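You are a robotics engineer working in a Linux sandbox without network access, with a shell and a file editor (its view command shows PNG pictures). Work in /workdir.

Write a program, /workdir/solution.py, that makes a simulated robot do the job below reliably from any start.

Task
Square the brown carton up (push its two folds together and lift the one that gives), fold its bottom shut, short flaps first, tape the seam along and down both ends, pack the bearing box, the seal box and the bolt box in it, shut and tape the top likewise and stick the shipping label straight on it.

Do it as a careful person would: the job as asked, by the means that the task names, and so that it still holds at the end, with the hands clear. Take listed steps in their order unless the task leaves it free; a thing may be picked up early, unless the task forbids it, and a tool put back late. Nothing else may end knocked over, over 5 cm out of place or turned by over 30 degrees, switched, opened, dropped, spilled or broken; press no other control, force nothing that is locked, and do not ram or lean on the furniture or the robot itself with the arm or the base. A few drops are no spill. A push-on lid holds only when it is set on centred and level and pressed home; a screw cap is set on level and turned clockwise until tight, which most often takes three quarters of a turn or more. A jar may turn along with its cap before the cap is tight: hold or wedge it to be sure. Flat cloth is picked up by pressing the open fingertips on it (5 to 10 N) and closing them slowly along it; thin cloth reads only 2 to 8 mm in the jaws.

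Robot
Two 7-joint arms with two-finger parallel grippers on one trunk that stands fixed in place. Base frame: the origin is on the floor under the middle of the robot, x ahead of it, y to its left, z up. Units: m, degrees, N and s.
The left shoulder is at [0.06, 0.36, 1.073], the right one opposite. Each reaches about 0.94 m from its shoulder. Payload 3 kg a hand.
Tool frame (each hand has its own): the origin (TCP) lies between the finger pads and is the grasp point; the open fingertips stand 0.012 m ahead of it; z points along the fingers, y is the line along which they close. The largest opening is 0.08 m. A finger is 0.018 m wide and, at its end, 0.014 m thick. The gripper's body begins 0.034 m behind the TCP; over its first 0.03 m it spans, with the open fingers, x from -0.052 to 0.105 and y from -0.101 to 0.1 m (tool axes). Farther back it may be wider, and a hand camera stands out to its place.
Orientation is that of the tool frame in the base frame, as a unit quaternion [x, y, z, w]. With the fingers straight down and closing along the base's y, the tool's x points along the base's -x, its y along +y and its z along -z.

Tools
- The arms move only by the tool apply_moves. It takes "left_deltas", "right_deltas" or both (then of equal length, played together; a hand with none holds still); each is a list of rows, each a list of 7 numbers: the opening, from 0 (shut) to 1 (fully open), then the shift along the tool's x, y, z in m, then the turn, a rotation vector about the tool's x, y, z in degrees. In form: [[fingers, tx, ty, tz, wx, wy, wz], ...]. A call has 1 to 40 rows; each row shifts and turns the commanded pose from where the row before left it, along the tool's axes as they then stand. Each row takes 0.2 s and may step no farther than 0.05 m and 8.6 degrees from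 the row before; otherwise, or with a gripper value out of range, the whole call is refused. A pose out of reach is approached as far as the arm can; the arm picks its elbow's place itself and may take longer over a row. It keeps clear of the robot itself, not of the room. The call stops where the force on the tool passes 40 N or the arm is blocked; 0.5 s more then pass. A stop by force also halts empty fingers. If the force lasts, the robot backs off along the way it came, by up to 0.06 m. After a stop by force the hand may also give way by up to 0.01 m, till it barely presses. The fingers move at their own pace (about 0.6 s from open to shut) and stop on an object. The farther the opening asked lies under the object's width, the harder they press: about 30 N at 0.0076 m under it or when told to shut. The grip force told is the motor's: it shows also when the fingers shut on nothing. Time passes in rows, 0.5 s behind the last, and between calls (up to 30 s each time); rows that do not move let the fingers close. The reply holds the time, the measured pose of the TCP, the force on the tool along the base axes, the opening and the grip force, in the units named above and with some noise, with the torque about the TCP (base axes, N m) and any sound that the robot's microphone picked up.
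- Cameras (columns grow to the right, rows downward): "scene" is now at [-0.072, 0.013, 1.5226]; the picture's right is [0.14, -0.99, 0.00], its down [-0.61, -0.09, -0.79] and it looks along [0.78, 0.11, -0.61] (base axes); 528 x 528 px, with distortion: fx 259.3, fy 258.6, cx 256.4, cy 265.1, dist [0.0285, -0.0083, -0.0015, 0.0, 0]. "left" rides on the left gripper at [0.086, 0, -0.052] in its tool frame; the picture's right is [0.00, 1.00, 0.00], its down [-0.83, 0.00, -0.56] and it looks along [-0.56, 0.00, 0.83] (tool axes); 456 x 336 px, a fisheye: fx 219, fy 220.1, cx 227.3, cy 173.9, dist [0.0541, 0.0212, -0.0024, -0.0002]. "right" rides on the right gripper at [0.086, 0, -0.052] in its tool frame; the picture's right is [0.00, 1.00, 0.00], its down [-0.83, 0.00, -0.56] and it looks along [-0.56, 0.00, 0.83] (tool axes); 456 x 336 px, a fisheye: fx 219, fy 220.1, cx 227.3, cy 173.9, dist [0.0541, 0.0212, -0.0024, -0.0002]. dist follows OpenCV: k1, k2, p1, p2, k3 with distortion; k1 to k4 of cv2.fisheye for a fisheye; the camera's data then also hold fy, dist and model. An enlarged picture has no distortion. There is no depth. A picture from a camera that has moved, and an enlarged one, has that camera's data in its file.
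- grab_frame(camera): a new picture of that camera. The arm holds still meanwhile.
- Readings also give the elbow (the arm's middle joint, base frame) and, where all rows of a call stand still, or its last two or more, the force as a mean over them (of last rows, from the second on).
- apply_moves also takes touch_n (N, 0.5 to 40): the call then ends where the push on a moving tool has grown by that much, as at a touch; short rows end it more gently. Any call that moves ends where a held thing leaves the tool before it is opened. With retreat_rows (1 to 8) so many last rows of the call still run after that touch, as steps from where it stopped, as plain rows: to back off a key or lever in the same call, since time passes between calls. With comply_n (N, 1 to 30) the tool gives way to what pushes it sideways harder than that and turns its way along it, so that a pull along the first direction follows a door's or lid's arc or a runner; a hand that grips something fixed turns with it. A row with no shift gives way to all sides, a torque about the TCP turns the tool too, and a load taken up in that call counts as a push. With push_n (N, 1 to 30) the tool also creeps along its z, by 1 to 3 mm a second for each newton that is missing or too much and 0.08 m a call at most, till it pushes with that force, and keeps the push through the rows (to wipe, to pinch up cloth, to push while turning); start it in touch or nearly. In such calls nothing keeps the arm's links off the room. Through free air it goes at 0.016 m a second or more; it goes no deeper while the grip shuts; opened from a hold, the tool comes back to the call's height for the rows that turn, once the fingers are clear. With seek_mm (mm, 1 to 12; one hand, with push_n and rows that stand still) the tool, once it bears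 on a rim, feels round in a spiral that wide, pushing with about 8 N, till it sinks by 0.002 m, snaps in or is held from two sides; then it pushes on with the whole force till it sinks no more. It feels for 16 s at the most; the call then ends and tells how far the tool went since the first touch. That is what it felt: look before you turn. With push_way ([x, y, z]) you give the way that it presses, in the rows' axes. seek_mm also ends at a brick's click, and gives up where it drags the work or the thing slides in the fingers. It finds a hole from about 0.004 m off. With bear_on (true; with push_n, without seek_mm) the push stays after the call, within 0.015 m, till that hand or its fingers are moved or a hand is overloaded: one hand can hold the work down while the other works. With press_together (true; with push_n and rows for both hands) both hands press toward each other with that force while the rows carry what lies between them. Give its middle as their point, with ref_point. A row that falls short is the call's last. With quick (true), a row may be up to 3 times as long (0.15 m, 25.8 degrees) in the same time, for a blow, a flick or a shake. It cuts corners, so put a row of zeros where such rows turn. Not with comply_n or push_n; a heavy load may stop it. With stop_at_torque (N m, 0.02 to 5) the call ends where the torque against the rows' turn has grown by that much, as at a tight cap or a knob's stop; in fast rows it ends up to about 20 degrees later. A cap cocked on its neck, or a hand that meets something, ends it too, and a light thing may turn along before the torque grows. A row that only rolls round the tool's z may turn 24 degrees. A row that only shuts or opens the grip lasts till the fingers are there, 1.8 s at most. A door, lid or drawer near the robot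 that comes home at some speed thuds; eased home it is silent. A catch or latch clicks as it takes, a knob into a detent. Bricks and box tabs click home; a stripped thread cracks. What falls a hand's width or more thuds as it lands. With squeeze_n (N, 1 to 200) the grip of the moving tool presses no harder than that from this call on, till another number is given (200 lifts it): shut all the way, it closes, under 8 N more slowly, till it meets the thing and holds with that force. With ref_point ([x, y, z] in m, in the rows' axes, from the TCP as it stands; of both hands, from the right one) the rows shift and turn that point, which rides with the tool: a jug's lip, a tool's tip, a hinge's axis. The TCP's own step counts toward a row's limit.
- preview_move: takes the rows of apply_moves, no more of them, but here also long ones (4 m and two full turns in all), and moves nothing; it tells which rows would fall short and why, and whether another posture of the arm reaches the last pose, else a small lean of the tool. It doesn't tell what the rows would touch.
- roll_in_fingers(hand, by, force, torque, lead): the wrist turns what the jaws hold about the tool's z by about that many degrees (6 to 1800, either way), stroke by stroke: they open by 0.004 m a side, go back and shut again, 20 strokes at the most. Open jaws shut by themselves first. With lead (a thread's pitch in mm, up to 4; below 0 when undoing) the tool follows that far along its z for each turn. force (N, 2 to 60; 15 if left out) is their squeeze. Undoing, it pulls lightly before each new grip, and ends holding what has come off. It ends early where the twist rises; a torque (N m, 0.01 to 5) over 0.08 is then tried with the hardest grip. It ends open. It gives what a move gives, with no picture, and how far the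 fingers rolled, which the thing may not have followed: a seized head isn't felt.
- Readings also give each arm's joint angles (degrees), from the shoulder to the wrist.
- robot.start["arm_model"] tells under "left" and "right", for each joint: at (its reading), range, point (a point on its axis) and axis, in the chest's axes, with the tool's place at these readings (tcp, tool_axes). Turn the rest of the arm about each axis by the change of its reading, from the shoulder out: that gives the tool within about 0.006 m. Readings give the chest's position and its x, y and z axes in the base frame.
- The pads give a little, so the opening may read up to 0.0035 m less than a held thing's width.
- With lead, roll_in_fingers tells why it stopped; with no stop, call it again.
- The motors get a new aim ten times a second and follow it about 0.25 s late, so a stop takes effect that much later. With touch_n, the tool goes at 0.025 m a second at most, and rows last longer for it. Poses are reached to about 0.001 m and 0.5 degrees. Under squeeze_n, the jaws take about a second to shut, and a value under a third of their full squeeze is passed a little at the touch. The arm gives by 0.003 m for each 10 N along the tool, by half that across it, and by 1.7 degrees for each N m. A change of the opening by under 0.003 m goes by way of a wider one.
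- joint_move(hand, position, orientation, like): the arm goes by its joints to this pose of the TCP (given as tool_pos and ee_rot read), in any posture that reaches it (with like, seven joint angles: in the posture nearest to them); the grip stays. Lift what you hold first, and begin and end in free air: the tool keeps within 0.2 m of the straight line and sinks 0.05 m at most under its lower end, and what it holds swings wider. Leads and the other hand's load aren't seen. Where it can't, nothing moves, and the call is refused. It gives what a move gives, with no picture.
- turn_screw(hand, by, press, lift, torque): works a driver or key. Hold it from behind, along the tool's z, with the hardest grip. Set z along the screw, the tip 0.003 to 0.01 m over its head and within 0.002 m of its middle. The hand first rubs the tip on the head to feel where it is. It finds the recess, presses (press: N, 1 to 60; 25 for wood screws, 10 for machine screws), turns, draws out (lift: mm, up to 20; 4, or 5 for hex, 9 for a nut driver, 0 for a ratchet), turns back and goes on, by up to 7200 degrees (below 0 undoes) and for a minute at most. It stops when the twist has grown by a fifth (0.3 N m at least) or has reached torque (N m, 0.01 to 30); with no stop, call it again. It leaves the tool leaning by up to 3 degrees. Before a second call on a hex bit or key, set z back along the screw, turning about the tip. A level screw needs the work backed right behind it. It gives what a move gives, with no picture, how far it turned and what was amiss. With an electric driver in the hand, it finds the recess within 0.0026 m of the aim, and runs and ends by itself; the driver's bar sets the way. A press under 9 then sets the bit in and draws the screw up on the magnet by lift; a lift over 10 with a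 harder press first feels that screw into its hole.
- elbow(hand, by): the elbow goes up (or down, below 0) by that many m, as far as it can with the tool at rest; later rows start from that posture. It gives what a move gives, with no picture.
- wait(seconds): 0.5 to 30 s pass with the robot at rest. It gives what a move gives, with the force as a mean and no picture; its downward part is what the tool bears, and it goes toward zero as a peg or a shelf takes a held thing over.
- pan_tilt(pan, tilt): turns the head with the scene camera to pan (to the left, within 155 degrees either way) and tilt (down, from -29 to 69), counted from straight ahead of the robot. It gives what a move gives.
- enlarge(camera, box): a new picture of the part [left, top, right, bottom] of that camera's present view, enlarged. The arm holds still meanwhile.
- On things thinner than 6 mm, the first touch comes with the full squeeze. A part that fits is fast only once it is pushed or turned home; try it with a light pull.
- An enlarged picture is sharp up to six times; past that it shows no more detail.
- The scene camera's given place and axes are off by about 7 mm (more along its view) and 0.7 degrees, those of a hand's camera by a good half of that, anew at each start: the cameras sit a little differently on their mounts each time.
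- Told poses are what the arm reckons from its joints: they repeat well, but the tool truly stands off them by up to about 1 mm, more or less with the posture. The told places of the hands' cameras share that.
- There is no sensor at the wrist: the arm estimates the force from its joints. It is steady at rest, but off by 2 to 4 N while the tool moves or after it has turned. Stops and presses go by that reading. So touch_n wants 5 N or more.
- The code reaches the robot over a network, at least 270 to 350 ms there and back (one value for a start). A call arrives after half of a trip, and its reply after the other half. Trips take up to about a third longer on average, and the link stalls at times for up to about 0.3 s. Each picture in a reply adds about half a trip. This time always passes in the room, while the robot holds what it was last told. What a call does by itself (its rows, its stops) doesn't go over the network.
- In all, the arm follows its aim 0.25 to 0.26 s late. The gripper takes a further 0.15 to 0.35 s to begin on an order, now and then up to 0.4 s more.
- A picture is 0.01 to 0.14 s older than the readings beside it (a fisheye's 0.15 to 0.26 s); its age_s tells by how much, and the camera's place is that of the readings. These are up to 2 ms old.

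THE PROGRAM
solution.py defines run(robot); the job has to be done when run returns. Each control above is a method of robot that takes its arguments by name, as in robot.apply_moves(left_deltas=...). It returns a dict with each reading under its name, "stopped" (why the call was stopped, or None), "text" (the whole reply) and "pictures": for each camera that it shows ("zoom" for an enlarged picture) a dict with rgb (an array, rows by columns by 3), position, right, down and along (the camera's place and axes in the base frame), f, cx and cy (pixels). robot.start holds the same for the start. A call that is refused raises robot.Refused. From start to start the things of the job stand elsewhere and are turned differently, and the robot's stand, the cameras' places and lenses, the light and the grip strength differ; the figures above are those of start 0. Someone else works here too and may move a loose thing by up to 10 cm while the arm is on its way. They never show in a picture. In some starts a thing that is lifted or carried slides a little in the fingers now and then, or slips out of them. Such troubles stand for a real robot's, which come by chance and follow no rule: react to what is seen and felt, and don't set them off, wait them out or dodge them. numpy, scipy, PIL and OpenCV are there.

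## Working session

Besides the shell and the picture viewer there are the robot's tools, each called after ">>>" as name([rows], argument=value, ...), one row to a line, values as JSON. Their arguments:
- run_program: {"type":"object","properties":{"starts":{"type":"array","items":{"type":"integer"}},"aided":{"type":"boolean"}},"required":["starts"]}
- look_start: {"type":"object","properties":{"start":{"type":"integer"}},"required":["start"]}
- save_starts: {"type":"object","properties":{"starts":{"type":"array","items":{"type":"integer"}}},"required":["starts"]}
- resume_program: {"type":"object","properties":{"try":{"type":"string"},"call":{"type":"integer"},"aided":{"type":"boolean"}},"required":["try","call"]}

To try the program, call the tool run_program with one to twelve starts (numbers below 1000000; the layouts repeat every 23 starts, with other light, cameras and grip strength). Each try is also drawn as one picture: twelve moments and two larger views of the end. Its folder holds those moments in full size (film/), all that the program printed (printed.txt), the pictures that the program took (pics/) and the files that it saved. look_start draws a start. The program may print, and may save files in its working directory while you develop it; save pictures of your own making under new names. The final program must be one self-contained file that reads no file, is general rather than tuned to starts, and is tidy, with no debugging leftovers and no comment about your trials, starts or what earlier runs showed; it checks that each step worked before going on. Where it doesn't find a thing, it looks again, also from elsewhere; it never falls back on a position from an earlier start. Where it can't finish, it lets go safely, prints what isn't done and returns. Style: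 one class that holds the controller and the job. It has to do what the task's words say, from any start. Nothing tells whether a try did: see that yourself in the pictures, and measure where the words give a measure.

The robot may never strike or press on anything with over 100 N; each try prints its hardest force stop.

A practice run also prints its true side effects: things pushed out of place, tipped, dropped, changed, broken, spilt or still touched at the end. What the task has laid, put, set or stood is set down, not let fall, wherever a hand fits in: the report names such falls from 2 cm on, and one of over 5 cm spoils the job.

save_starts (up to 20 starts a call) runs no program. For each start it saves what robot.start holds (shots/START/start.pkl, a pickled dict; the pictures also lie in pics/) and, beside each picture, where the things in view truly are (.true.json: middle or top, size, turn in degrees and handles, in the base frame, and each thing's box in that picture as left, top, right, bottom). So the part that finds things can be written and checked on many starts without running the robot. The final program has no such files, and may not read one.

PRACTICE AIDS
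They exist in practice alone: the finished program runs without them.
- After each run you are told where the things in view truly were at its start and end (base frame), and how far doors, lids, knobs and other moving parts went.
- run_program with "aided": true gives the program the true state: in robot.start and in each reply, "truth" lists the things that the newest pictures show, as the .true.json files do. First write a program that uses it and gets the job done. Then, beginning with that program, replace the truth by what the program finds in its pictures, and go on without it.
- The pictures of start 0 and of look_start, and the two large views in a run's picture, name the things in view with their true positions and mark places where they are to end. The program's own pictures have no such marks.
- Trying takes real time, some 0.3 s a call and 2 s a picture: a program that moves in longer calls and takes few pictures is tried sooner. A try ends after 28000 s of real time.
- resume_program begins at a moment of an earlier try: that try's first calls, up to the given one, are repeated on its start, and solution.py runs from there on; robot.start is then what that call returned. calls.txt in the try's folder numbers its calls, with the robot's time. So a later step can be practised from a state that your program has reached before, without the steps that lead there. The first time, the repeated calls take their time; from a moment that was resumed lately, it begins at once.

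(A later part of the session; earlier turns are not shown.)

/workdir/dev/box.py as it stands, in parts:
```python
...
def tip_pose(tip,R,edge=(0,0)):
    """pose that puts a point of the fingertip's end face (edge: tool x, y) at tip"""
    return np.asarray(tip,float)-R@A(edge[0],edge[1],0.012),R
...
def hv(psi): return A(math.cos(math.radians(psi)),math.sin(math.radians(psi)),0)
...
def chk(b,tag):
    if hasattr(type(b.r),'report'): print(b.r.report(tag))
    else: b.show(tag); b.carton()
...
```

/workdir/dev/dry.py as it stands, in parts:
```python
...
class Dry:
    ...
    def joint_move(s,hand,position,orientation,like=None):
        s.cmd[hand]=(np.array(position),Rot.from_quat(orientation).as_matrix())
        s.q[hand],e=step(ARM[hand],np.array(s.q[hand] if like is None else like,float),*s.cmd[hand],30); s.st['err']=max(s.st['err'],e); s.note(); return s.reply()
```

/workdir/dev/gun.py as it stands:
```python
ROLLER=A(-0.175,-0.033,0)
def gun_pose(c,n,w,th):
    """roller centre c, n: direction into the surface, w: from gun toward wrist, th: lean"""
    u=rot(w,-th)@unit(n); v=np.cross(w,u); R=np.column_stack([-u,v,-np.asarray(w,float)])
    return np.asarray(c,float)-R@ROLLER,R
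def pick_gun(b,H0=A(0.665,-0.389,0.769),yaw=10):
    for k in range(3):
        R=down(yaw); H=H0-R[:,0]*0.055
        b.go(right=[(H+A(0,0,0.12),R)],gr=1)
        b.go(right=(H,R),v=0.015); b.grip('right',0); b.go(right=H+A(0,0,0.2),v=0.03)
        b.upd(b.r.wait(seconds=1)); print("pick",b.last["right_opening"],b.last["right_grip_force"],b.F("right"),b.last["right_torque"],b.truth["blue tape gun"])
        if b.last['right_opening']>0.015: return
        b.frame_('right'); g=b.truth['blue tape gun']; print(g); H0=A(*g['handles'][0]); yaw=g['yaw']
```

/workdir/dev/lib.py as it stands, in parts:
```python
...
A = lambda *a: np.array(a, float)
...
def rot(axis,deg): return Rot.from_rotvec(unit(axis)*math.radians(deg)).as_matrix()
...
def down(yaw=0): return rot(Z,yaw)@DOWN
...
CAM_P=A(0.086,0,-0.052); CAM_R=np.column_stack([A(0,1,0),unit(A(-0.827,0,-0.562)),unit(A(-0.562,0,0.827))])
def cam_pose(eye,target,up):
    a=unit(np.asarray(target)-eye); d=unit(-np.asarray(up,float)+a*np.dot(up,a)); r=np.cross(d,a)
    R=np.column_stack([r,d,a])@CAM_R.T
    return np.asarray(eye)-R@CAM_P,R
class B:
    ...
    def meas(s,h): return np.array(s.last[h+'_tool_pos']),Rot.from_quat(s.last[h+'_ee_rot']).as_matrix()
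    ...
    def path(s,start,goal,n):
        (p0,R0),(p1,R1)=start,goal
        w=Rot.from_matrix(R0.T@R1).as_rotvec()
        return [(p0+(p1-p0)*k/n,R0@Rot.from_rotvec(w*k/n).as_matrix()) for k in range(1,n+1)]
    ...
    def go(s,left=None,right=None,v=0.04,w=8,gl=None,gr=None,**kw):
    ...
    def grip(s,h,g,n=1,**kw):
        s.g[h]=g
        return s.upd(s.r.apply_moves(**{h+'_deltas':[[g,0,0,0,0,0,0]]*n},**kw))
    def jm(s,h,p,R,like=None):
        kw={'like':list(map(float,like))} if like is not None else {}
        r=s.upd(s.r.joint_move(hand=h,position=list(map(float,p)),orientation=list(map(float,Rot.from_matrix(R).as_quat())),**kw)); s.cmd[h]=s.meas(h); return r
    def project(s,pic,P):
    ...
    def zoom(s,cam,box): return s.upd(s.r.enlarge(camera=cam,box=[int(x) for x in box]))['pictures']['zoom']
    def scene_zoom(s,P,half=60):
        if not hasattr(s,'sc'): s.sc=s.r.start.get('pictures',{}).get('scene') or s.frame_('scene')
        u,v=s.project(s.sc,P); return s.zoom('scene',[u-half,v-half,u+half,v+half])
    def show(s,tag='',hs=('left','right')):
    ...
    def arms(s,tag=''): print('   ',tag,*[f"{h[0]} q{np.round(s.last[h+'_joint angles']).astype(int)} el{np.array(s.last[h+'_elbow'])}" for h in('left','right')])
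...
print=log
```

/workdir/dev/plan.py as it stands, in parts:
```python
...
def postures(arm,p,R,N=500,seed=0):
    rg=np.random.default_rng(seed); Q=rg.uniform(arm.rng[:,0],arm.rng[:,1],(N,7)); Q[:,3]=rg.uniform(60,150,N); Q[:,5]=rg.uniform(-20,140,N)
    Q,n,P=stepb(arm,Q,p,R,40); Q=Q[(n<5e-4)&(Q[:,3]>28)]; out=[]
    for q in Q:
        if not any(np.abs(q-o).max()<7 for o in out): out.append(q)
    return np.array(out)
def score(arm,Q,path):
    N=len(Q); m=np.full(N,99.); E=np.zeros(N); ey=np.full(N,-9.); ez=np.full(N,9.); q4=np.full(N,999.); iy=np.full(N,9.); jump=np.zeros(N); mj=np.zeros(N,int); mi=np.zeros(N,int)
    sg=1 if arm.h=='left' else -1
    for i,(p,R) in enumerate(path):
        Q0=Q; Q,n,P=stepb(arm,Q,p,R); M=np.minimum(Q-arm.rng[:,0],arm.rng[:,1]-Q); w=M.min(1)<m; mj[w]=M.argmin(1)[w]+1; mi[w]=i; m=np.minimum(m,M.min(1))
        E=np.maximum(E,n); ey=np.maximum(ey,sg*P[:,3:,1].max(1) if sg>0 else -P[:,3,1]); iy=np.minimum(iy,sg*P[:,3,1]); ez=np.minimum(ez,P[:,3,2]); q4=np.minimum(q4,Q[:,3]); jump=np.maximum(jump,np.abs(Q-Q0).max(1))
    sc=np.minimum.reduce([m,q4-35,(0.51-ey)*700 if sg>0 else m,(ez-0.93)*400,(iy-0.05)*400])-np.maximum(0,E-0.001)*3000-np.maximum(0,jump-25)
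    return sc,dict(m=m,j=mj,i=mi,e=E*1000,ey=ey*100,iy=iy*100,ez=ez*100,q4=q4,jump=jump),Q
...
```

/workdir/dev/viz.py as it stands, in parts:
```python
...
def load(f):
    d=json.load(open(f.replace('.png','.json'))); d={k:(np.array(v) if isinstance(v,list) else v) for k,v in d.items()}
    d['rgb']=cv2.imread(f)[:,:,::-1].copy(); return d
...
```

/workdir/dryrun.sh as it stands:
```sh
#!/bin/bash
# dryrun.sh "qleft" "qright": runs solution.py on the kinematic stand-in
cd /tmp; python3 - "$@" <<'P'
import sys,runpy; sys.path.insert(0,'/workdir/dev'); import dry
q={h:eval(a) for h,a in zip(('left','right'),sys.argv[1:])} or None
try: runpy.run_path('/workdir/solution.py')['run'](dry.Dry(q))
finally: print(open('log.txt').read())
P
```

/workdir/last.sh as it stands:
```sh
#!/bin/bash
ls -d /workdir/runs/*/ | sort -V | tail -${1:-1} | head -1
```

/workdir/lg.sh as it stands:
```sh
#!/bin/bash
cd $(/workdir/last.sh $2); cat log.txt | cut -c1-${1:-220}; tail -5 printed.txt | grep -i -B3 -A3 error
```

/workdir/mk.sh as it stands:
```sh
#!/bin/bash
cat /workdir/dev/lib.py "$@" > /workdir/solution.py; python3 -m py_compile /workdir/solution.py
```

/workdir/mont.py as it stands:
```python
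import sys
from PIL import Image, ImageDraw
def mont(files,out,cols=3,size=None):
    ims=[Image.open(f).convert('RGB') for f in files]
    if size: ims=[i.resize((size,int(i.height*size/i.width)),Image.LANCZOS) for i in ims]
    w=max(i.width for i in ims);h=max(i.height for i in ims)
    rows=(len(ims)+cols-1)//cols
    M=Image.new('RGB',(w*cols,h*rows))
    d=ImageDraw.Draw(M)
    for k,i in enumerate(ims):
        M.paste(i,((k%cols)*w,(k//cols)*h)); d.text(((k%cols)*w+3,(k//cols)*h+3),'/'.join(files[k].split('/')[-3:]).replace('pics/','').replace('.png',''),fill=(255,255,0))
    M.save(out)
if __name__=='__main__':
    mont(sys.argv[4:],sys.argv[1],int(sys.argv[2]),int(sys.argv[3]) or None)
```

View /tmp/a.png

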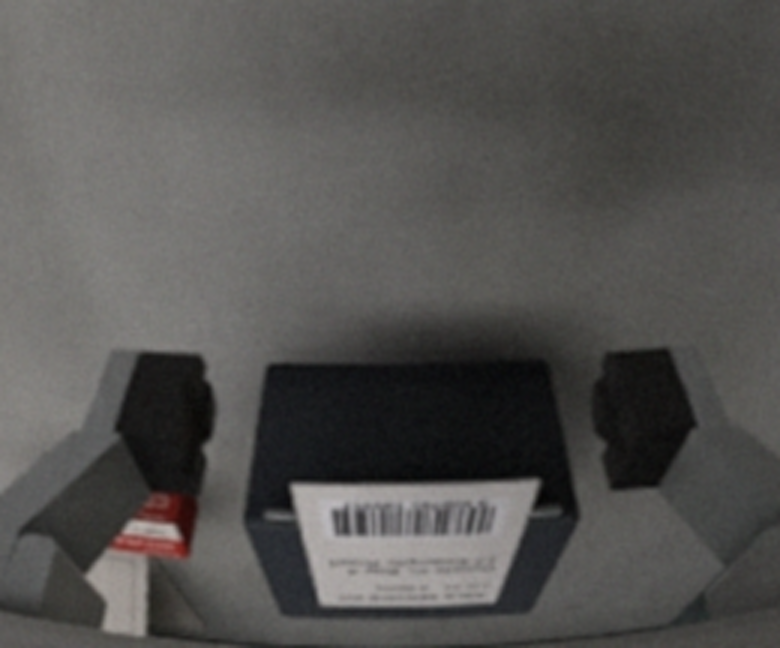

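```bash
cd /workdir; python3 - <<'E'
s=open('dev/lib.py').read()
s=s.replace("    def scene_zoom(","""    def hzoom(s,cam,P,half=70):
        p,R=s.meas(cam); Rc=R@CAM_R; pic=dict(position=p+R@CAM_P,right=Rc[:,0],down=Rc[:,1],along=Rc[:,2],model='fisheye',dist=[0.05,0.02,0,0],cx=227,cy=172,f=219)
        u,v=s.project(pic,P); u=np.clip(u,half,456-half); v=np.clip(v,half,336-half)
        if not hasattr(type(s.r),'report'): return s.zoom(cam,[u-half,v-half,u+half,v+half])
    def scene_zoom(""")
s=s.replace("        if not hasattr(s,'sc'):","        if hasattr(type(s.r),'report'): return\n        if not hasattr(s,'sc'):")
s=s.replace("u,v=s.project(s.sc,P); return","u,v=np.clip(s.project(s.sc,P),half,528-half); return")
open('dev/lib.py','w').write(s)
E
cat > dev/e27.py <<'E'
def run(robot):
    b=B(robot); real=not hasattr(type(robot),'report')
    Lc=A(0.815,0.335,0.815); u=X
    b.go(left=(A(0.6,0.3,1.05),down(-60))); b.scene_zoom(A(1.1,0.0,0.84),45)
    R=rot(Y,-45)@down(-90); tip=Lc-u*(0.057-0.015)
    P=lambda d:tip_pose(tip+d,R)
    b.go(left=P(A(-0.04,0,0.1)),gl=0.3); b.go(left=P(A(-0.04,0,0))); chk(b,'before')
    b.go(right=[(A(0.55,-0.2,1.12),down(70)),cam_pose(A(0.70,0.06,1.04),Lc-u*0.05+Z*0.02,-Y)]); chk(b,'look')
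    look=lambda d=0:b.hzoom('right',Lc-u*0.04+Z*0.02+d,55)
    b.go(left=P(0),v=0.01); look(); b.grip('left',0); chk(b,'pinched'); look()
    for d in(A(-0.01,0,0.005),A(-0.02,0,0.02),A(-0.03,0,0.05),A(-0.05,0,0.09)):
        b.go(left=P(d),v=0.005); chk(b,str(d)); look(d/2)
        if real: print(b.truth['shipping label'],b.truth['label feeder'])
E
./mk.sh dev/box.py dev/gun.py dev/e27.py; ./dryrun.sh "[37,48,4,56,-24,93,-48]" "[-8,-11,3,126,0,64,-65]"
```

```text
before         marg L3(j6) R48(j4) q4 71/126 q6 -30/64 ely 0.35 gap 219 err 0 | [22,45,-25,121,-20,-30,-58] [-8,-11,3,126,0,64,-65]
look           marg L3(j6) R48(j4) q4 121/69 q6 -30/43 ely 0.29 gap 133 err 0 | [22,45,-25,121,-20,-30,-58] [24,45,21,69,-15,43,-48]
pinched        marg L4(j6) R54(j2) q4 112/69 q6 -29/43 ely 0.30 gap 123 err 0 | [17,48,-22,112,-23,-25,-56] [24,45,21,69,-15,43,-48]
[-0.01   0.     0.005] marg L7(j6) R54(j2) q4 113/69 q6 -26/43 ely 0.30 gap 123 err 0 | [18,46,-23,115,-22,-26,-57] [24,45,21,69,-15,43,-48]
[-0.02  0.    0.02] marg L7(j6) R54(j2) q4 116/69 q6 -26/43 ely 0.30 gap 123 err 0 | [19,43,-23,118,-23,-26,-57] [24,45,21,69,-15,43,-48]
[-0.03  0.    0.05] marg L7(j6) R54(j2) q4 119/69 q6 -26/43 ely 0.31 gap 120 err 0 | [20,37,-24,122,-24,-25,-57] [24,45,21,69,-15,43,-48]
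[-0.05  0.    0.09] marg L9(j6) R54(j2) q4 123/69 q6 -24/43 ely 0.31 gap 117 err 0 | [22,29,-26,128,-25,-22,-58] [24,45,21,69,-15,43,-48]
```

```bash
cd /workdir; cat > dev/p8.py <<'E'
import sys; sys.path.insert(0,'/workdir/dev')
from lib import *; from plan import *
from builtins import print
import json,glob
exec(open('/workdir/dev/box.py').read())
arm=ARM['left']
for k in range(9):
    T={}
    for f in glob.glob(f'/workdir/shots/{k}/pics/*.true.json'):
        d=json.load(open(f)); d=d['things'] if isinstance(d,dict) else d
        for t in d: T[t['name']]=t
    if 'shipping label' not in T: print(k,'not seen'); continue
    l=T['shipping label']; yaw=l['yaw']+90; u=hv(yaw); tip=A(*l['centre'])-u*0.042
    for lean in(45,55):
      for cam in(-90,90):
        R=rot(Z,yaw)@rot(Y,-lean)@down(cam); path=[tip_pose(tip-u*a+Z*z,R) for a,z in[(0.04,0.1),(0.04,0.05),(0.04,0),(0.02,0),(0,0),(0.02,0.04),(0.05,0.09)]]
        Q=postures(arm,*path[0],300)
        if not len(Q): print(k,'none'); continue
        sc,info,Qe=score(arm,Q,path); i=sc.argmax(); print(k,l['centre'],yaw,lean,cam,f'sc {sc[i]:.0f}',' '.join(f'{a} {v[i]:.0f}' for a,v in info.items() if a not in('i','e','jump')),fmt(Q[i]))
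E
python3 dev/p8.py
```

```text
0 [0.768, 0.316, 0.815] 34.0 45 -90 sc 54 m 54 j 4 ey 37 iy 36 ez 127 q4 109 [-10,23,23,119,-88,37,27]
0 [0.768, 0.316, 0.815] 34.0 45 90 sc 54 m 54 j 4 ey 40 iy 38 ez 127 q4 109 [-19,24,33,119,-91,41,-153]
0 [0.768, 0.316, 0.815] 34.0 55 -90 sc 53 m 53 j 4 ey 26 iy 22 ez 126 q4 109 [42,25,-31,120,-90,28,42]
0 [0.768, 0.316, 0.815] 34.0 55 90 sc 53 m 53 j 4 ey 26 iy 22 ez 126 q4 108 [45,25,-34,120,-89,27,-138]
1 [0.788, 0.394, 0.815] -38.0 45 -90 sc 7 m 11 j 2 ey 50 iy 16 ez 107 q4 109 [53,83,-88,117,129,95,-192]
1 [0.788, 0.394, 0.815] -38.0 45 90 sc 7 m 15 j 1 ey 50 iy 27 ez 122 q4 105 [-143,-39,123,114,98,58,-25]
1 [0.788, 0.394, 0.815] -38.0 55 -90 sc 2 m 4 j 7 ey 51 iy 17 ez 110 q4 111 [52,75,-82,120,133,93,-199]
1 [0.788, 0.394, 0.815] -38.0 55 90 sc 2 m 16 j 1 ey 51 iy 26 ez 121 q4 108 [-141,-43,119,117,112,68,-32]
2 [0.788, 0.367, 0.815] 28.0 45 -90 sc 54 m 54 j 5 ey 38 iy 37 ez 127 q4 106 [-8,22,11,118,-94,24,24]
2 [0.788, 0.367, 0.815] 28.0 45 90 sc 53 m 53 j 7 ey 37 iy 36 ez 127 q4 106 [-4,22,7,118,-93,23,-156]
2 [0.788, 0.367, 0.815] 28.0 55 -90 sc 44 m 44 j 5 ey 32 iy 25 ez 125 q4 104 [37,26,-35,117,-108,17,50]
2 [0.788, 0.367, 0.815] 28.0 55 90 sc 44 m 44 j 5 ey 32 iy 26 ez 125 q4 104 [36,26,-34,117,-108,18,-130]
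3 [0.76, 0.255, 0.815] -8.0 45 -90 sc 23 m 23 j 7 ey 28 iy 11 ez 119 q4 112 [-103,-43,115,124,122,23,-179]
3 [0.76, 0.255, 0.815] -8.0 45 90 sc 24 m 24 j 5 ey 28 iy 11 ez 120 q4 112 [76,41,-63,123,122,21,0]
3 [0.76, 0.255, 0.815] -8.0 55 -90 sc 6 m 6 j 5 ey 28 iy 7 ez 114 q4 115 [-95,-57,107,127,144,33,-185]
3 [0.76, 0.255, 0.815] -8.0 55 90 sc 5 m 5 j 5 ey 28 iy 8 ez 116 q4 115 [84,54,-72,127,144,31,-9]
4 [0.749, 0.268, 0.815] -10.0 45 -90 sc 15 m 15 j 7 ey 30 iy 12 ez 121 q4 115 [-105,-38,116,126,123,22,-187]
4 [0.749, 0.268, 0.815] -10.0 45 90 sc 24 m 24 j 5 ey 30 iy 12 ez 121 q4 115 [77,40,-66,127,123,24,-4]
4 [0.749, 0.268, 0.815] -10.0 55 -90 sc 6 m 6 j 5 ey 30 iy 7 ez 113 q4 120 [87,61,-77,132,143,41,-184]
4 [0.749, 0.268, 0.815] -10.0 55 90 sc 6 m 6 j 5 ey 30 iy 7 ez 114 q4 119 [-93,-60,104,131,143,40,-5]
5 [0.917, 0.313, 0.815] -11.0 45 -90 sc 31 m 31 j 2 ey 35 iy 20 ez 113 q4 77 [45,53,-50,94,103,27,-167]
5 [0.917, 0.313, 0.815] -11.0 45 90 sc 40 m 40 j 6 ey 35 iy 29 ez 117 q4 76 [21,41,-16,93,85,9,11]
5 [0.917, 0.313, 0.815] -11.0 55 -90 sc 21 m 21 j 7 ey 35 iy 17 ez 111 q4 80 [-128,-61,119,97,130,34,-181]
5 [0.917, 0.313, 0.815] -11.0 55 90 sc 25 m 25 j 5 ey 35 iy 25 ez 116 q4 75 [29,44,-28,92,124,16,-21]
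6 [0.787, 0.388, 0.815] 5.0 45 -90 sc 24 m 27 j 5 ey 38 iy 11 ez 114 q4 109 [71,58,-72,122,120,31,-163]
6 [0.787, 0.388, 0.815] 5.0 45 90 sc 27 m 27 j 5 ey 38 iy 12 ez 116 q4 108 [68,51,-68,121,120,25,12]
6 [0.787, 0.388, 0.815] 5.0 55 -90 sc 8 m 8 j 5 ey 38 iy 7 ez 106 q4 112 [78,77,-78,126,141,40,-165]
6 [0.787, 0.388, 0.815] 5.0 55 90 sc 8 m 8 j 5 ey 38 iy 8 ez 108 q4 112 [-103,-73,103,125,141,38,12]
7 [0.751, 0.272, 0.815] 9.0 45 -90 sc 34 m 34 j 5 ey 42 iy 40 ez 127 q4 113 [-26,21,34,125,-113,20,27]
7 [0.751, 0.272, 0.815] 9.0 45 90 sc 34 m 34 j 5 ey 42 iy 39 ez 127 q4 113 [-25,20,33,125,-113,20,-153]
7 [0.751, 0.272, 0.815] 9.0 55 -90 sc 20 m 20 j 5 ey 43 iy 40 ez 127 q4 117 [-31,21,41,127,-132,30,44]
7 [0.751, 0.272, 0.815] 9.0 55 90 sc 20 m 20 j 5 ey 41 iy 39 ez 128 q4 117 [-24,20,34,127,-132,28,-133]
8 [0.815, 0.335, 0.815] 0.0 45 -90 sc 28 m 30 j 5 ey 33 iy 12 ez 115 q4 103 [68,54,-66,116,117,27,-165]
8 [0.815, 0.335, 0.815] 0.0 45 90 sc 30 m 30 j 5 ey 34 iy 13 ez 117 q4 102 [65,49,-62,115,116,23,12]
8 [0.815, 0.335, 0.815] 0.0 55 -90 sc 10 m 10 j 5 ey 33 iy 9 ez 110 q4 105 [75,68,-74,119,140,35,-172]
8 [0.815, 0.335, 0.815] 0.0 55 90 sc 10 m 10 j 5 ey 34 iy 8 ez 108 q4 106 [-104,-72,105,119,140,37,11]
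```

```bash
cd /workdir; python3 - <<'E'
s=open('dev/e27.py').read()
s=s.replace("down(-90); tip","down(90); tip").replace("b.go(left=P(A(-0.04,0,0.1)),gl=0.3); b.go(left=P(A(-0.04,0,0)))","b.jm('left',*P(A(-0.04,0,0.1)),[65,49,-62,115,116,23,12]); b.go(left=P(A(-0.04,0,0)),gl=0.3); b.arms()")
s=s.replace("A(0.70,0.06,1.04)","A(0.78,0.06,1.02)")
open('dev/e27.py','w').write(s)
E
./mk.sh dev/box.py dev/gun.py dev/e27.py; ./dryrun.sh "[37,48,4,56,-24,93,-48]" "[-8,-11,3,126,0,64,-65]"
```

```text
     l q[ 61  62 -57 110 134  26   3] el[0.267  0.1319 1.1815] r q[ -8 -11   3 126   0  64 -65] el[ 0.081  -0.3586  1.399 ]
before         marg L30(j5) R48(j4) q4 71/126 q6 23/64 ely 0.35 gap 219 err 0 | [61,62,-57,110,134,26,3] [-8,-11,3,126,0,64,-65]
look           marg L30(j5) R20(j4) q4 110/26 q6 26/63 ely 0.13 gap 90 err 54 | [61,62,-57,110,134,26,3] [29,60,7,40,16,67,-61]
pinched        marg L32(j5) R34(j4) q4 102/40 q6 25/67 ely 0.15 gap 77 err 0 | [56,65,-55,102,128,25,9] [29,60,7,40,16,67,-61]
[-0.01   0.     0.005] marg L35(j2) R34(j4) q4 103/40 q6 25/67 ely 0.14 gap 78 err 0 | [57,63,-56,105,129,25,8] [29,60,7,40,16,67,-61]
[-0.02  0.    0.02] marg L35(j5) R34(j4) q4 105/40 q6 25/67 ely 0.14 gap 76 err 0 | [59,61,-57,107,128,25,7] [29,60,7,40,16,67,-61]
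[-0.03  0.    0.05] marg L37(j5) R34(j4) q4 108/40 q6 24/67 ely 0.14 gap 70 err 0 | [61,56,-58,111,124,24,8] [29,60,7,40,16,67,-61]
[-0.05  0.    0.09] marg L40(j5) R34(j4) q4 112/40 q6 23/67 ely 0.15 gap 70 err 0 | [66,49,-62,117,120,23,9] [29,60,7,40,16,67,-61]
```

```bash
cd /workdir; sed -i 's/A(0.78,0.06,1.02)/A(0.76,-0.02,1.03)/; s/+d,55)/+d,45)/' dev/e27.py; ./mk.sh dev/box.py dev/gun.py dev/e27.py; ./dryrun.sh "[37,48,4,56,-24,93,-48]" "[-8,-11,3,126,0,64,-65]" | head -4
```

```text
     l q[ 61  62 -57 110 134  26   3] el[0.267  0.1319 1.1815] r q[ -8 -11   3 126   0  64 -65] el[ 0.081  -0.3586  1.399 ]
before         marg L30(j5) R48(j4) q4 71/126 q6 23/64 ely 0.35 gap 219 err 0 | [61,62,-57,110,134,26,3] [-8,-11,3,126,0,64,-65]
look           marg L30(j5) R46(j2) q4 110/53 q6 26/56 ely 0.13 gap 153 err 0 | [61,62,-57,110,134,26,3] [16,53,23,53,5,62,-65]
pinched        marg L32(j5) R46(j2) q4 102/53 q6 25/62 ely 0.15 gap 139 err 0 | [56,65,-55,102,128,25,9] [16,53,23,53,5,62,-65]
```

>>> resume_program(try="039_start9", call=193, aided=true)

```text
start 9: the program ran to its end; ended at 487 s after 18 calls; force stops 0; side effects: pk label is still touched; picture: runs/041_start9/film.png
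truly, at the start (base frame, m): bearing box middle [0.65, 0.34, 0.752], turned -93.0 degrees; brown carton inside top [0.685, 0.06, 0.818], turned -90.0 degrees; seal box middle [0.66, 0.24, 0.75], turned -86.0 degrees; bolt box middle [0.91, 0.175, 0.757], turned -93.0 degrees; shipping label middle [0.815, 0.335, 0.815], turned -90.0 degrees; brown carton back bottom flap middle [0.641, -0.09, 0.751], turned to 0.0 degrees (shut 90.0, open 0.0); brown carton right bottom flap middle [0.645, -0.12, 0.744], turned to -0.0 degrees (shut 90.0, open 0.0); brown carton front bottom flap middle [0.641, 0.06, 0.742], turned to 0.0 degrees (shut 90.0, open 0.0); brown carton left bottom flap middle [0.645, 0.09, 0.748], turned to 0.0 degrees (shut 90.0, open 0.0); brown carton back wall middle [0.73, -0.09, 0.751], turned to 178.0 degrees (shut 90.0, open 0.0); brown carton left wall middle [0.73, 0.09, 0.748], turned to 2.0 degrees (shut 90.0, open 0.0); brown carton back top flap middle [0.819, -0.09, 0.751], turned to 0.0 degrees (shut 90.0, open 0.0); brown carton front top flap middle [0.819, 0.06, 0.742], turned to 0.0 degrees (shut 90.0, open 0.0); brown carton left top flap middle [0.815, 0.09, 0.748], turned to 0.0 degrees (shut 90.0, open 0.0); blue tape gun middle [0.754, -0.356, 0.769], turned 10.0 degrees
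truly, at the end (base frame, m): brown carton middle [0.659, -0.118, 0.792], turned 180.0 degrees; bearing box middle [0.662, -0.026, 0.757], turned -90.0 degrees; brown carton inside top [0.659, -0.042, 0.748], turned 180.0 degrees; seal box middle [0.659, -0.022, 0.779], turned -90.0 degrees; bolt box middle [0.91, 0.175, 0.757], turned -93.0 degrees; shipping label middle [0.752, 0.335, 0.865], turned -91.0 degrees; brown carton back top flap middle [0.659, 0.056, 0.876], turned to -31.7 degrees (shut 90.0, open 0.0); label feeder middle [0.841, 0.335, 0.777], turned -90.0 degrees; brown carton left top flap middle [0.766, -0.041, 0.877], turned to 0.4 degrees (shut 90.0, open 0.0); brown carton back wall middle [0.659, 0.035, 0.792], turned to 90.2 degrees (shut 90.0, open 0.0); brown carton left wall middle [0.766, -0.041, 0.792], turned to 89.8 degrees (shut 90.0, open 0.0); brown carton front top flap middle [0.659, -0.138, 0.876], turned to -31.2 degrees (shut 90.0, open 0.0); brown carton right top flap middle [0.553, -0.041, 0.877], turned to 0.7 degrees (shut 90.0, open 0.0); brown carton left bottom flap middle [0.728, -0.042, 0.745], turned to 89.7 degrees (shut 90.0, open 0.0); brown carton back bottom flap middle [0.659, -0.003, 0.742], turned to 89.9 degrees (shut 90.0, open 0.0); brown carton right wall middle [0.552, -0.041, 0.792], turned to 89.8 degrees (shut 90.0, open 0.0)
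truly, parts that move: brown carton back bottom flap turns from 90 (shut) to 0 (open) degrees: 0 at the start, 0 to 89.9 on the way, 89.9 at the end; brown carton right bottom flap turns from 90 (shut) to 0 (open) degrees: -0 at the start, -0 to 89.7 on the way, 89.7 at the end; brown carton front bottom flap turns from 90 (shut) to 0 (open) degrees: 0 at the start, 0 to 90 on the way, 90 at the end; brown carton left bottom flap turns from 90 (shut) to 0 (open) degrees: 0 at the start, 0 to 89.7 on the way, 89.7 at the end; brown carton back wall turns from 90 (shut) to 0 (open) degrees: 178 at the start, 90.2 to 178 on the way, 90.2 at the end; brown carton left wall turns from 90 (shut) to 0 (open) degrees: 2 at the start, 2 to 89.8 on the way, 89.8 at the end; brown carton back top flap turns from 90 (shut) to 0 (open) degrees: 0 at the start, -31.7 to 0 on the way, -31.7 at the end; brown carton front top flap turns from 90 (shut) to 0 (open) degrees: 0 at the start, -31.2 to 0 on the way, -31.2 at the end
```

```bash
cd /workdir; ./lg.sh 400 | grep -v walls; d=$(./last.sh)/pics; ls $d/*.png; python3 mont.py /tmp/m.png 3 450 $(ls $d/*zoom.png | tail -6)
```

```text
     l q[ 60  61 -56 110 134  25   2] el[0.269  0.137  1.1869] r q[ -8 -11   3 126   0  64 -65] el[ 0.0819 -0.359   1.399 ]
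before t 467.0 | l p[0.7247 0.334  0.8229] e[ 0.2 -1.  -0.6] F[ 2.6 -2.6 -1.6] o0.0246 | r p[ 0.551  -0.3998  1.1004] e[-0.1 -0.1  0. ] F[ 0.9 -0.1  2.8] o0.0638
look t 471.8 | l p[0.7243 0.3339 0.8231] e[-0.2 -1.1 -0.4] F[ 4.1 -4.9 -4.8] o0.0246 | r p[0.7619 0.0791 1.0236] e[ 1.7 -1.1  0.9] F[1.2 1.9 5.3] o0.0638
pinched t 475.6 | l p[0.7639 0.3335 0.8297] e[-0.6 -1.5  6.2] F[ 2.2 -5.4 10.1] o0.0061 | r p[0.7613 0.0788 1.0243] e[ 1.1 -1.4  1.6] F[0.4 0.9 7.1] o0.0638
[-0.01   0.     0.005] t 477.7 | l p[0.7564 0.3341 0.8333] e[ 1.9 -0.9  4.8] F[11.3 -3.6  5.4] o0.0032 | r p[0.7613 0.0788 1.0244] e[ 1.1 -1.4  1.7] F[ 1.5 -1.1  6.4] o0.0638
{'name': 'shipping label', 'centre': [0.807, 0.334, 0.833], 'size': [0.076, 0.114, 0.0], 'yaw': -91.0, 'tilt': 30, 'foot_top_z': [0.815, 0.851]} {'name': 'label feeder', 'centre': [0.841, 0.335, 0.777], 'size': [0.12, 0.118, 0.075], 'yaw': -90.0, 'tilt': 0, 'foot_top_z': [0.74, 0.815]}
[-0.02  0.    0.02] t 479.9 | l p[0.7444 0.3338 0.8434] e[-0.1 -1.2 -0.1] F[ 4.  -4.2 -3.9] o0.0003 | r p[0.7615 0.0789 1.0242] e[ 1.3 -1.3  1.5] F[0.1 0.3 5.9] o0.0638
{'name': 'shipping label', 'centre': [0.798, 0.335, 0.827], 'size': [0.076, 0.114, 0.0], 'yaw': -91.0, 'tilt': 14, 'foot_top_z': [0.813, 0.841]} {'name': 'label feeder', 'centre': [0.841, 0.335, 0.777], 'size': [0.12, 0.118, 0.075], 'yaw': -90.0, 'tilt': 0, 'foot_top_z': [0.74, 0.815]}
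[-0.03  0.    0.05] t 482.8 | l p[0.7345 0.3339 0.8725] e[-0.  -1.1 -1. ] F[ 3.8 -2.9 -5.5] o0.0003 | r p[0.7615 0.0789 1.0242] e[ 1.3 -1.3  1.5] F[0.  1.8 7.6] o0.0638
{'name': 'shipping label', 'centre': [0.786, 0.335, 0.843], 'size': [0.076, 0.114, 0.0], 'yaw': -91.0, 'tilt': 29, 'foot_top_z': [0.815, 0.87]} {'name': 'label feeder', 'centre': [0.841, 0.335, 0.777], 'size': [0.12, 0.118, 0.075], 'yaw': -90.0, 'tilt': 0, 'foot_top_z': [0.74, 0.815]}
[-0.05  0.    0.09] t 486.1 | l p[0.7144 0.3343 0.9126] e[-0.1 -0.7 -0.9] F[ 4.  -4.  -3.6] o0.0003 | r p[0.7614 0.0788 1.0242] e[ 1.2 -1.4  1.5] F[0.2 1.6 6.2] o0.0638
{'name': 'shipping label', 'centre': [0.752, 0.335, 0.864], 'size': [0.076, 0.114, 0.0], 'yaw': -91.0, 'tilt': 55, 'foot_top_z': [0.819, 0.91]} {'name': 'label feeder', 'centre': [0.841, 0.335, 0.777], 'size': [0.12, 0.118, 0.075], 'yaw': -90.0, 'tilt': 0, 'foot_top_z': [0.74, 0.815]}
/workdir/runs/041_start9//pics/253_left.png
/workdir/runs/041_start9//pics/255_scene.png
/workdir/runs/041_start9//pics/256_zoom.png
/workdir/runs/041_start9//pics/261_zoom.png
/workdir/runs/041_start9//pics/263_zoom.png
/workdir/runs/041_start9//pics/265_zoom.png
/workdir/runs/041_start9//pics/267_zoom.png
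/workdir/runs/041_start9//pics/269_zoom.png
/workdir/runs/041_start9//pics/272_zoom.png
```

View /tmp/m.png

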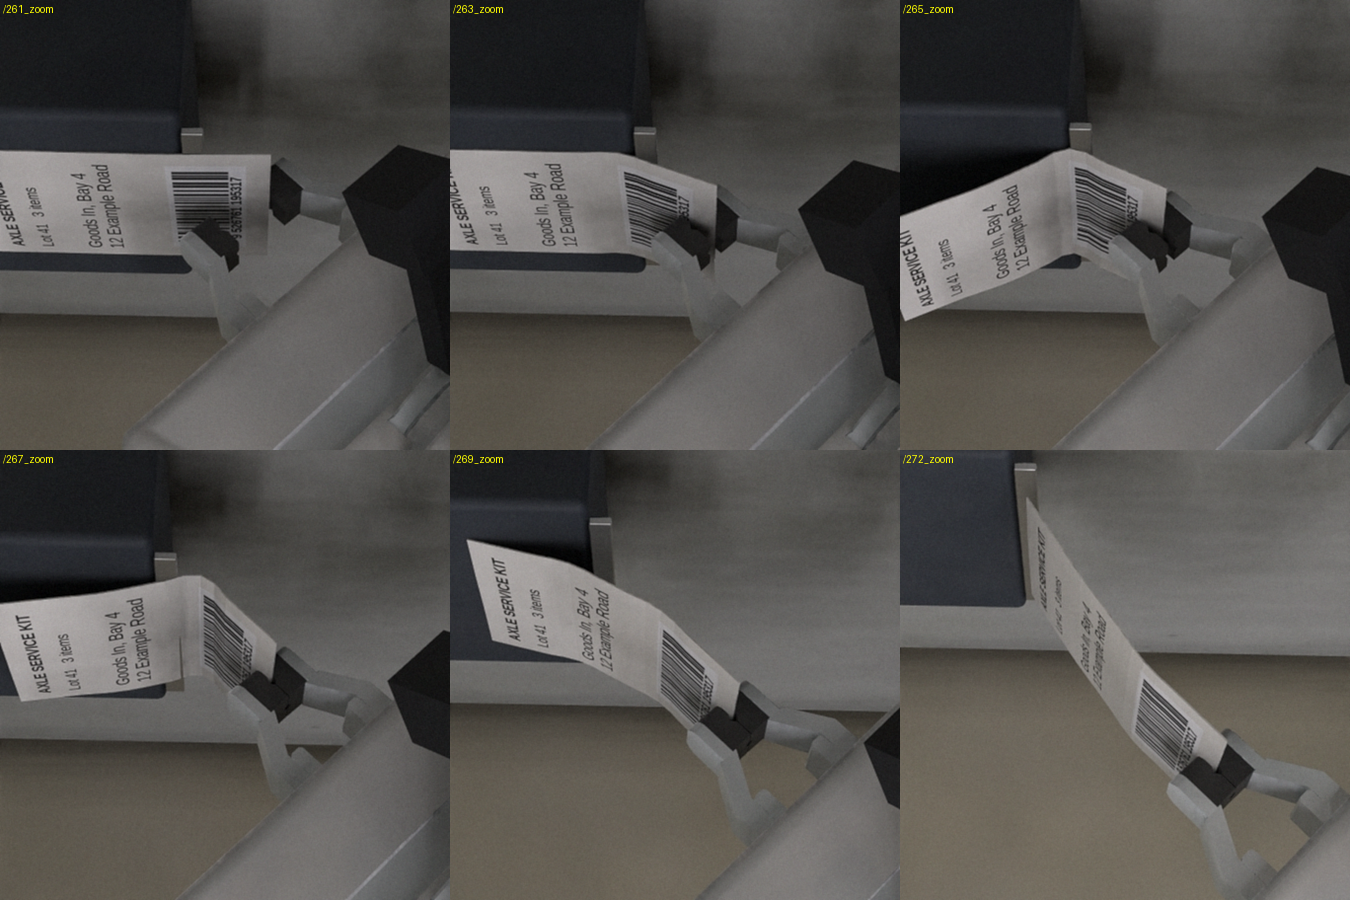

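```bash
cd /workdir
for r in 018 019 020 022 027; do echo "## $r"; sed -n '/^def run/,$p' runs/${r}_*/solution.py; grep -v "^    walls None" runs/${r}_*/log.txt | cut -c1-210 | tail -14; done
```

```text
## 018
def run(robot):
    b=B(robot); x=0.73; yM=-0.015
    b.cmd=dict(zip(('left','right'),opening(132,x,yM)))
    b.upd(robot.wait(seconds=25)); b.show()
    for a0 in (129,120,111,102,93):
        play2(b,[opening(a,x,yM) for a in (a0,a0-3,a0-6)]); b.show(a0-6); b.carton()
    b.go(left=b.pose('left')[0]+A(0,0.04,0.03),right=b.pose('right')[0]+A(0,-0.04,0.03),v=0.02); b.carton()
    for t in (2,5,15,30):
        b.upd(robot.wait(seconds=t)); b.show(); b.carton()
    walls 109.7 None bot LRFB [0.0, 0.0, 0.0, 0.0] top [0.0, None, 0.0, 0.0] [None, None, None]
96 t 52.5 | l p[0.7299 0.1143 0.8724] e[-0.1 -0.8  0. ] F[-2.4  4.9  3.1] o0.0481 | r p[ 0.7295 -0.1453  0.8736] e[-0.5  0.3 -0.8] F[0.1 0.5 4.4] o0.0481
    walls 81.3 None bot LRFB [0.0, 0.0, -0.0, 0.0] top [0.0, None, -0.0, 0.0] [None, None, None]
87 t 54.1 | l p[0.7306 0.1244 0.8643] e[ 0.6 -0.4  0.3] F[-3.2  6.5  4. ] o0.0481 | r p[ 0.7301 -0.1555  0.8662] e[ 0.1 -0.4  0.5] F[0.6 0.7 4.5] o0.0481
    walls 81.3 None bot LRFB [0.0, 0.0, 0.0, 0.0] top [0.0, None, -0.0, 0.0] [None, None, None]
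    walls 81.3 None bot LRFB [0.0, 0.0, 0.0, 0.0] top [0.0, None, -0.0, 0.0] [None, None, None]
 t 58.6 | l p[0.7304 0.165  0.894 ] e[0.4 0.2 0. ] F[-2.5  5.5  3.3] o0.0481 | r p[ 0.7293 -0.1952  0.8955] e[-0.7 -0.1 -0.2] F[0.8 0.4 5.4] o0.0481
    walls 81.3 None bot LRFB [0.0, 0.0, 0.0, 0.0] top [0.0, None, -0.0, 0.0] [None, None, None]
 t 64.5 | l p[0.7304 0.165  0.894 ] e[0.4 0.2 0. ] F[-2.5  5.5  3.5] o0.0481 | r p[ 0.7293 -0.1952  0.8955] e[-0.7 -0.1 -0.2] F[ 0.  -0.1  5.5] o0.0481
    walls 81.3 None bot LRFB [0.0, 0.0, 0.0, 0.0] top [0.0, None, -0.0, 0.0] [None, None, None]
 t 80.4 | l p[0.7304 0.165  0.894 ] e[0.4 0.2 0. ] F[-2.7  6.8  3.2] o0.0481 | r p[ 0.7293 -0.1952  0.8955] e[-0.7 -0.1 -0.2] F[ 3.3 -0.6  3.8] o0.0481
    walls 81.3 None bot LRFB [0.0, 0.0, 0.0, 0.0] top [0.0, None, -0.0, 0.0] [None, None, None]
 t 111.3 | l p[0.7304 0.165  0.894 ] e[0.4 0.2 0. ] F[-2.2  6.4  3. ] o0.0481 | r p[ 0.7293 -0.1952  0.8955] e[-0.7 -0.1 -0.2] F[-0.8  1.   5.1] o0.0481
    walls 81.3 None bot LRFB [0.0, 0.0, 0.0, 0.0] top [0.0, None, -0.0, 0.0] [None, None, None]
## 019
def run(robot):
    b=B(robot); x=0.73
    b.go(left=b.pose('left')[0]+A(0,0.1,0.1),right=b.pose('right')[0]+A(0,0,0.08)); b.carton()
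    ang=lambda:b.truth['brown carton left wall']['now']
    def top(a,press): return A(x,-0.04-0.15*math.cos(math.radians(a)),0.7436+0.15*math.sin(math.radians(a))+0.0036+0.012-press)
    for goal,hold in((90,0),(100,0),(100,10),(110,0),(110,10),(75,0),(60,0)):
        a0=ang()
        b.go(right=(top(a0,-0.01),down(90)),v=0.02); b.go(right=top(a0,0.004),v=0.005); b.show('pressed',['right'])
        b.go(right=[top(a,0.004) for a in np.linspace(a0,goal,8)[1:]],v=0.01); b.show('dragged',['right']); a1=ang()
        if hold: b.upd(robot.wait(seconds=hold))
        b.go(right=top(goal,-0.004),v=0.002); b.go(right=top(90,-0.02)); print('goal',goal,hold,'from',a0,'got',a1,'rest',ang())
dragged t 79.1 | r p[ 0.731  -0.012   0.9071] e[1.  2.  4.2] F[-0.6 -0.4 11.9] o0.0478
goal 100 10 from 92.4 got 100.4 rest 91.9
pressed t 95.5 | r p[ 0.7311 -0.0335  0.9093] e[1.1 1.5 4.2] F[ 1.1  1.5 14.7] o0.0478
dragged t 97.7 | r p[0.731  0.0131 0.8998] e[1.  1.8 3.6] F[ 0.3  3.4 12.7] o0.0478
goal 110 0 from 91.9 got 110.6 rest 93.0
pressed t 103.2 | r p[ 0.731  -0.0308  0.9094] e[1.  1.3 4.4] F[-2.2 -1.1 13.9] o0.0478
dragged t 105.5 | r p[0.7312 0.0134 0.9001] e[1.2 2.1 3.9] F[ 0.   2.7 11.5] o0.0478
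goal 110 10 from 93.0 got 110.3 rest 93.0
pressed t 121.9 | r p[ 0.7308 -0.0305  0.9093] e[0.8 1.6 4.3] F[-0.2  0.5 12.1] o0.0481
dragged t 124.2 | r p[ 0.7311 -0.0789  0.9039] e[ 1.1 -0.1  3.8] F[-2.  -0.3 12. ] o0.0481
goal 75 0 from 93.0 got 74.1 rest 74.2
pressed t 130.2 | r p[ 0.7313 -0.0812  0.9036] e[ 1.3 -0.4  4.1] F[-1.5 -0.1 14. ] o0.0478
dragged t 132.5 | r p[ 0.7307 -0.1149  0.884 ] e[ 0.7  0.1 -1.1] F[0.4 0.3 5. ] o0.0481
goal 60 0 from 74.2 got 55.6 rest 61.5
## 020
def run(robot):
    b=B(robot); c=A(0.73,0.012,0.8186); hl=L/2+TH
    up=lambda p:rot(Y,p)@Z
    b.go(left=(A(0.68,0.2,1.0),down(-90)),right=(A(0.68,-0.18,1.0),down(90)),gl=1,gr=1)
    def go2(P,**kw): b.go(left=P[0],right=P[1],**kw)
    go2(clamp(c+A(0,0,0.12),Y,up(-45),hl+0.03)); go2(clamp(c+A(0,0,0.005),Y,up(-45),hl+0.02),v=0.02); go2(clamp(c+A(0,0,0.005),Y,up(-45),hl-0.005),v=0.005); b.show('clamped'); b.carton()
    b.scene_zoom(c,70)
    c1=A(0.66,-0.04,0.8655)
    def at(k,dz,half=hl-0.005):
        Q=rot(Y,90*k); return clamp(c+(c1-c)*k+A(0,0,dz)+Q@A(0,0,0.005),Y,Q@up(-45),half)
    go2(at(0,0.03),v=0.01); b.carton()
    play2(b,[at(k,0.03+0.04*math.sin(math.pi*k)) for k in np.linspace(0,1,19)[1:]]); b.carton(); b.show('tipped')
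    go2(at(1,0.004),v=0.01); go2(at(1,0),v=0.002); b.show('down'); b.scene_zoom(c1,70)
    go2(at(1,0,hl+0.02),v=0.005); b.carton(); go2(clamp(c1+A(0,0,0.2),Y,up(0),hl+0.04)); b.scene_zoom(c1,70); b.carton()
    for k,t in b.truth.items():
        if 'wall' in k or k=='brown carton': print(t)
    print(b.last['left_joint angles'],b.last['right_joint angles'])
    walls 91.4 91.4 bot LRFB [0.0, 0.0, 0.0, 0.0] top [0.0, 0.0, None, 0.0] [[0.582, -0.04, 0.894], -90.0, 91]
tipped t 85.8 | l p[0.6673 0.0844 0.8953] e[ 0.8  6.  -1.7] F[-0.8 11.8  3.9] o0.08 | r p[ 0.6684 -0.1624  0.8968] e[ 1.9 -4.  -0.2] F[-2.3 -7.9  8.2] o0.08
   TEXT ['stops so far: 2']
   TEXT ['stops so far: 2']
down t 88.6 | l p[0.6678 0.0839 0.8691] e[1.3 5.5 2.1] F[-1.1 10.9  9.4] o0.08 | r p[ 0.6686 -0.163   0.8689] e[ 2.1 -4.6  1.9] F[ -2.3 -11.   10.7] o0.08
   TEXT ['stops so far: 2']
    walls 90.2 90.2 bot LRFB [0.0, 0.0, 0.0, 0.0] top [0.0, 0.0, 0.5, 1.6] [[0.581, -0.039, 0.866], -90.0, 90]
   TEXT ['stops so far: 2']
    walls 90.2 90.2 bot LRFB [0.0, 0.0, 0.0, 0.0] top [0.0, 0.0, 0.5, 1.6] [[0.581, -0.039, 0.866], -90.0, 90]
{'name': 'brown carton', 'centre': [0.581, -0.039, 0.866], 'size': [0.21, 0.101, 0.004], 'yaw': -90.0, 'tilt': 90, 'foot_top_z': [0.816, 0.917]}
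{'name': 'brown carton back wall', 'centre': [0.735, -0.039, 0.866], 'moves': 'turns', 'axis': [0.0, 0.0, 1.0], 'pivot': [0.732, -0.144, 0.866], 'now': 89.8, 'shut_open': [90.0, 0.0]}
{'name': 'brown carton right wall', 'centre': [0.657, -0.146, 0.866], 'moves': 'turns', 'axis': [0.0, 0.0, 1.0], 'pivot': [0.582, -0.144, 0.866], 'now': 90.2, 'shut_open': [90.0, 0.0]}
{'name': 'brown carton left wall', 'centre': [0.659, 0.068, 0.866], 'moves': 'turns', 'axis': [0.0, 0.0, 1.0], 'pivot': [0.734, 0.066, 0.866], 'now': 90.2, 'shut_open': [90.0, 0.0]}
[-35.7, 21.2, 53.2, 109.1, 34.9, 51.4, -96.9] [-33.5, 15.6, 40.8, 109.6, 40.6, 60.5, -105.4]
## 022
def run(robot):
    b=B(robot); c=A(0.658,-0.039,0.866); hz=c+Z*0.0465
    def both(f,r,lean,gap=0): return [flap_pose(hz+s*Y*L/2,s*Y,f,r,lean,-X,gap) for s in(1,-1)]
    def go2(P,**kw): b.go(left=P[0],right=P[1],**kw)
    P=both(0,0.05,40,0.02); go2([(p+Z*0.1,R) for p,R in P],gl=0,gr=0); go2(P); b.arms()
    for top in(90,105,120):
        play2(b,[both(f,np.interp(f,[60,110],[0.05,0.036]),40) for f in np.linspace(0,top,25)]); b.show(top); b.carton(); b.scene_zoom(c+Z*0.04,70)
        play2(b,[both(f,np.interp(f,[60,110],[0.05,0.036]),40) for f in np.linspace(top,0,15)]); b.carton()
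    b.upd(robot.wait(seconds=10)); b.carton()
    go2([(p+Z*0.1,R) for p,R in P]); b.scene_zoom(c+Z*0.04,70); b.arms()
     l q[-19  25  38 112  36  42 -11] el[0.2601 0.3749 1.3309] r q[-21  21  32 114  40  49 -19] el[ 0.2439 -0.3849  1.3419]
90 t 105.5 | l p[0.6571 0.0302 0.9397] e[-0.9 -1.9  5.4] F[ 2.8 -1.  11.1] o0.0 | r p[ 0.6583 -0.1075  0.9392] e[0.3 2.6 4.9] F[-3.3  4.6 10.6] o0.0
    walls 89.9 89.9 bot LRFB [79.0, 78.8, 1.5, 0.0] top [0.0, 0.0, 1.3, 1.6] [[0.581, -0.037, 0.866], -90.0, 90]
    walls 89.9 89.9 bot LRFB [42.2, 41.8, 1.4, 0.0] top [0.0, 0.0, 1.1, 1.6] [[0.581, -0.037, 0.866], -90.0, 90]
105 t 116.5 | l p[0.6571 0.0303 0.9291] e[-0.9 -3.4  2.5] F[ 0.6 -3.9  5.1] o0.0 | r p[ 0.6576 -0.1084  0.9299] e[-0.4  3.3  3.3] F[-1.7  4.4 11.6] o0.0
    walls 90.0 90.0 bot LRFB [95.3, 94.4, 2.0, 0.0] top [0.0, 0.0, 1.5, 1.6] [[0.58, -0.037, 0.866], -90.0, 90]
    walls 90.0 90.0 bot LRFB [50.5, 49.9, 1.5, 0.0] top [0.0, 0.0, 1.0, 1.6] [[0.581, -0.037, 0.866], -91.0, 90]
120 t 126.8 | l p[0.6574 0.0323 0.921 ] e[-0.6 -1.9  2.8] F[ 2.9 -1.5  4.7] o0.0 | r p[ 0.6582 -0.1104  0.9206] e[0.2 1.8 2.4] F[-2.   1.5  8.1] o0.0
    walls 89.9 89.9 bot LRFB [108.7, 110.6, 1.5, 0.0] top [0.0, 0.0, 1.2, 1.6] [[0.581, -0.037, 0.866], -91.0, 90]
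    walls 90.0 90.0 bot LRFB [58.8, 59.1, 1.5, 0.0] top [0.0, 0.0, 1.1, 1.6] [[0.581, -0.037, 0.866], -91.0, 90]
    walls 90.0 90.0 bot LRFB [58.8, 59.1, 1.5, 0.0] top [0.0, 0.0, 1.1, 1.6] [[0.581, -0.037, 0.866], -91.0, 90]
     l q[-21  17  39 108  36  53  -4] el[0.221  0.3662 1.3569] r q[-23  13  32 110  39  59 -12] el[ 0.2049 -0.3737  1.365 ]
## 027
def run(robot):
    b=B(robot); c=A(0.66,-0.07,0.866); psi=65; h=hv(psi); t=np.cross(Z,h); zt=0.9165
    b.go(left=(A(0.6,0.25,1.1),down(-30)),right=(A(0.6,-0.2,1.1),down(60)))
    swing(b,A(0.658,-0.038,0.866),-1,c,psi,zt); chk(b,'swung')
    hz=A(c[0],c[1],zt)
    def both(f,r,gap=0): return [pad_pose(hz+h*W/2,h,f,r,30,gap),pad_pose(hz-h*W/2,-h,f,r,30,gap)]
    P=both(0,0.06,0.02); go2(b,[(p+Z*0.1,R) for p,R in P],gl=1,gr=1); go2(b,P); chk(b,'at flaps')
    f0=0
    for f in(10,20,30,45,70,90):
        play2(b,[both(x,np.interp(x,[20,90],[0.06,0.04])) for x in np.linspace(f0,f,7)]); f0=f; chk(b,str(f))
        if f in(10,30,45,90) and not hasattr(robot,'report'): b.scene_zoom(c+Z*0.05,60)grep: runs/027_*/log.txt: No such file or directory
```

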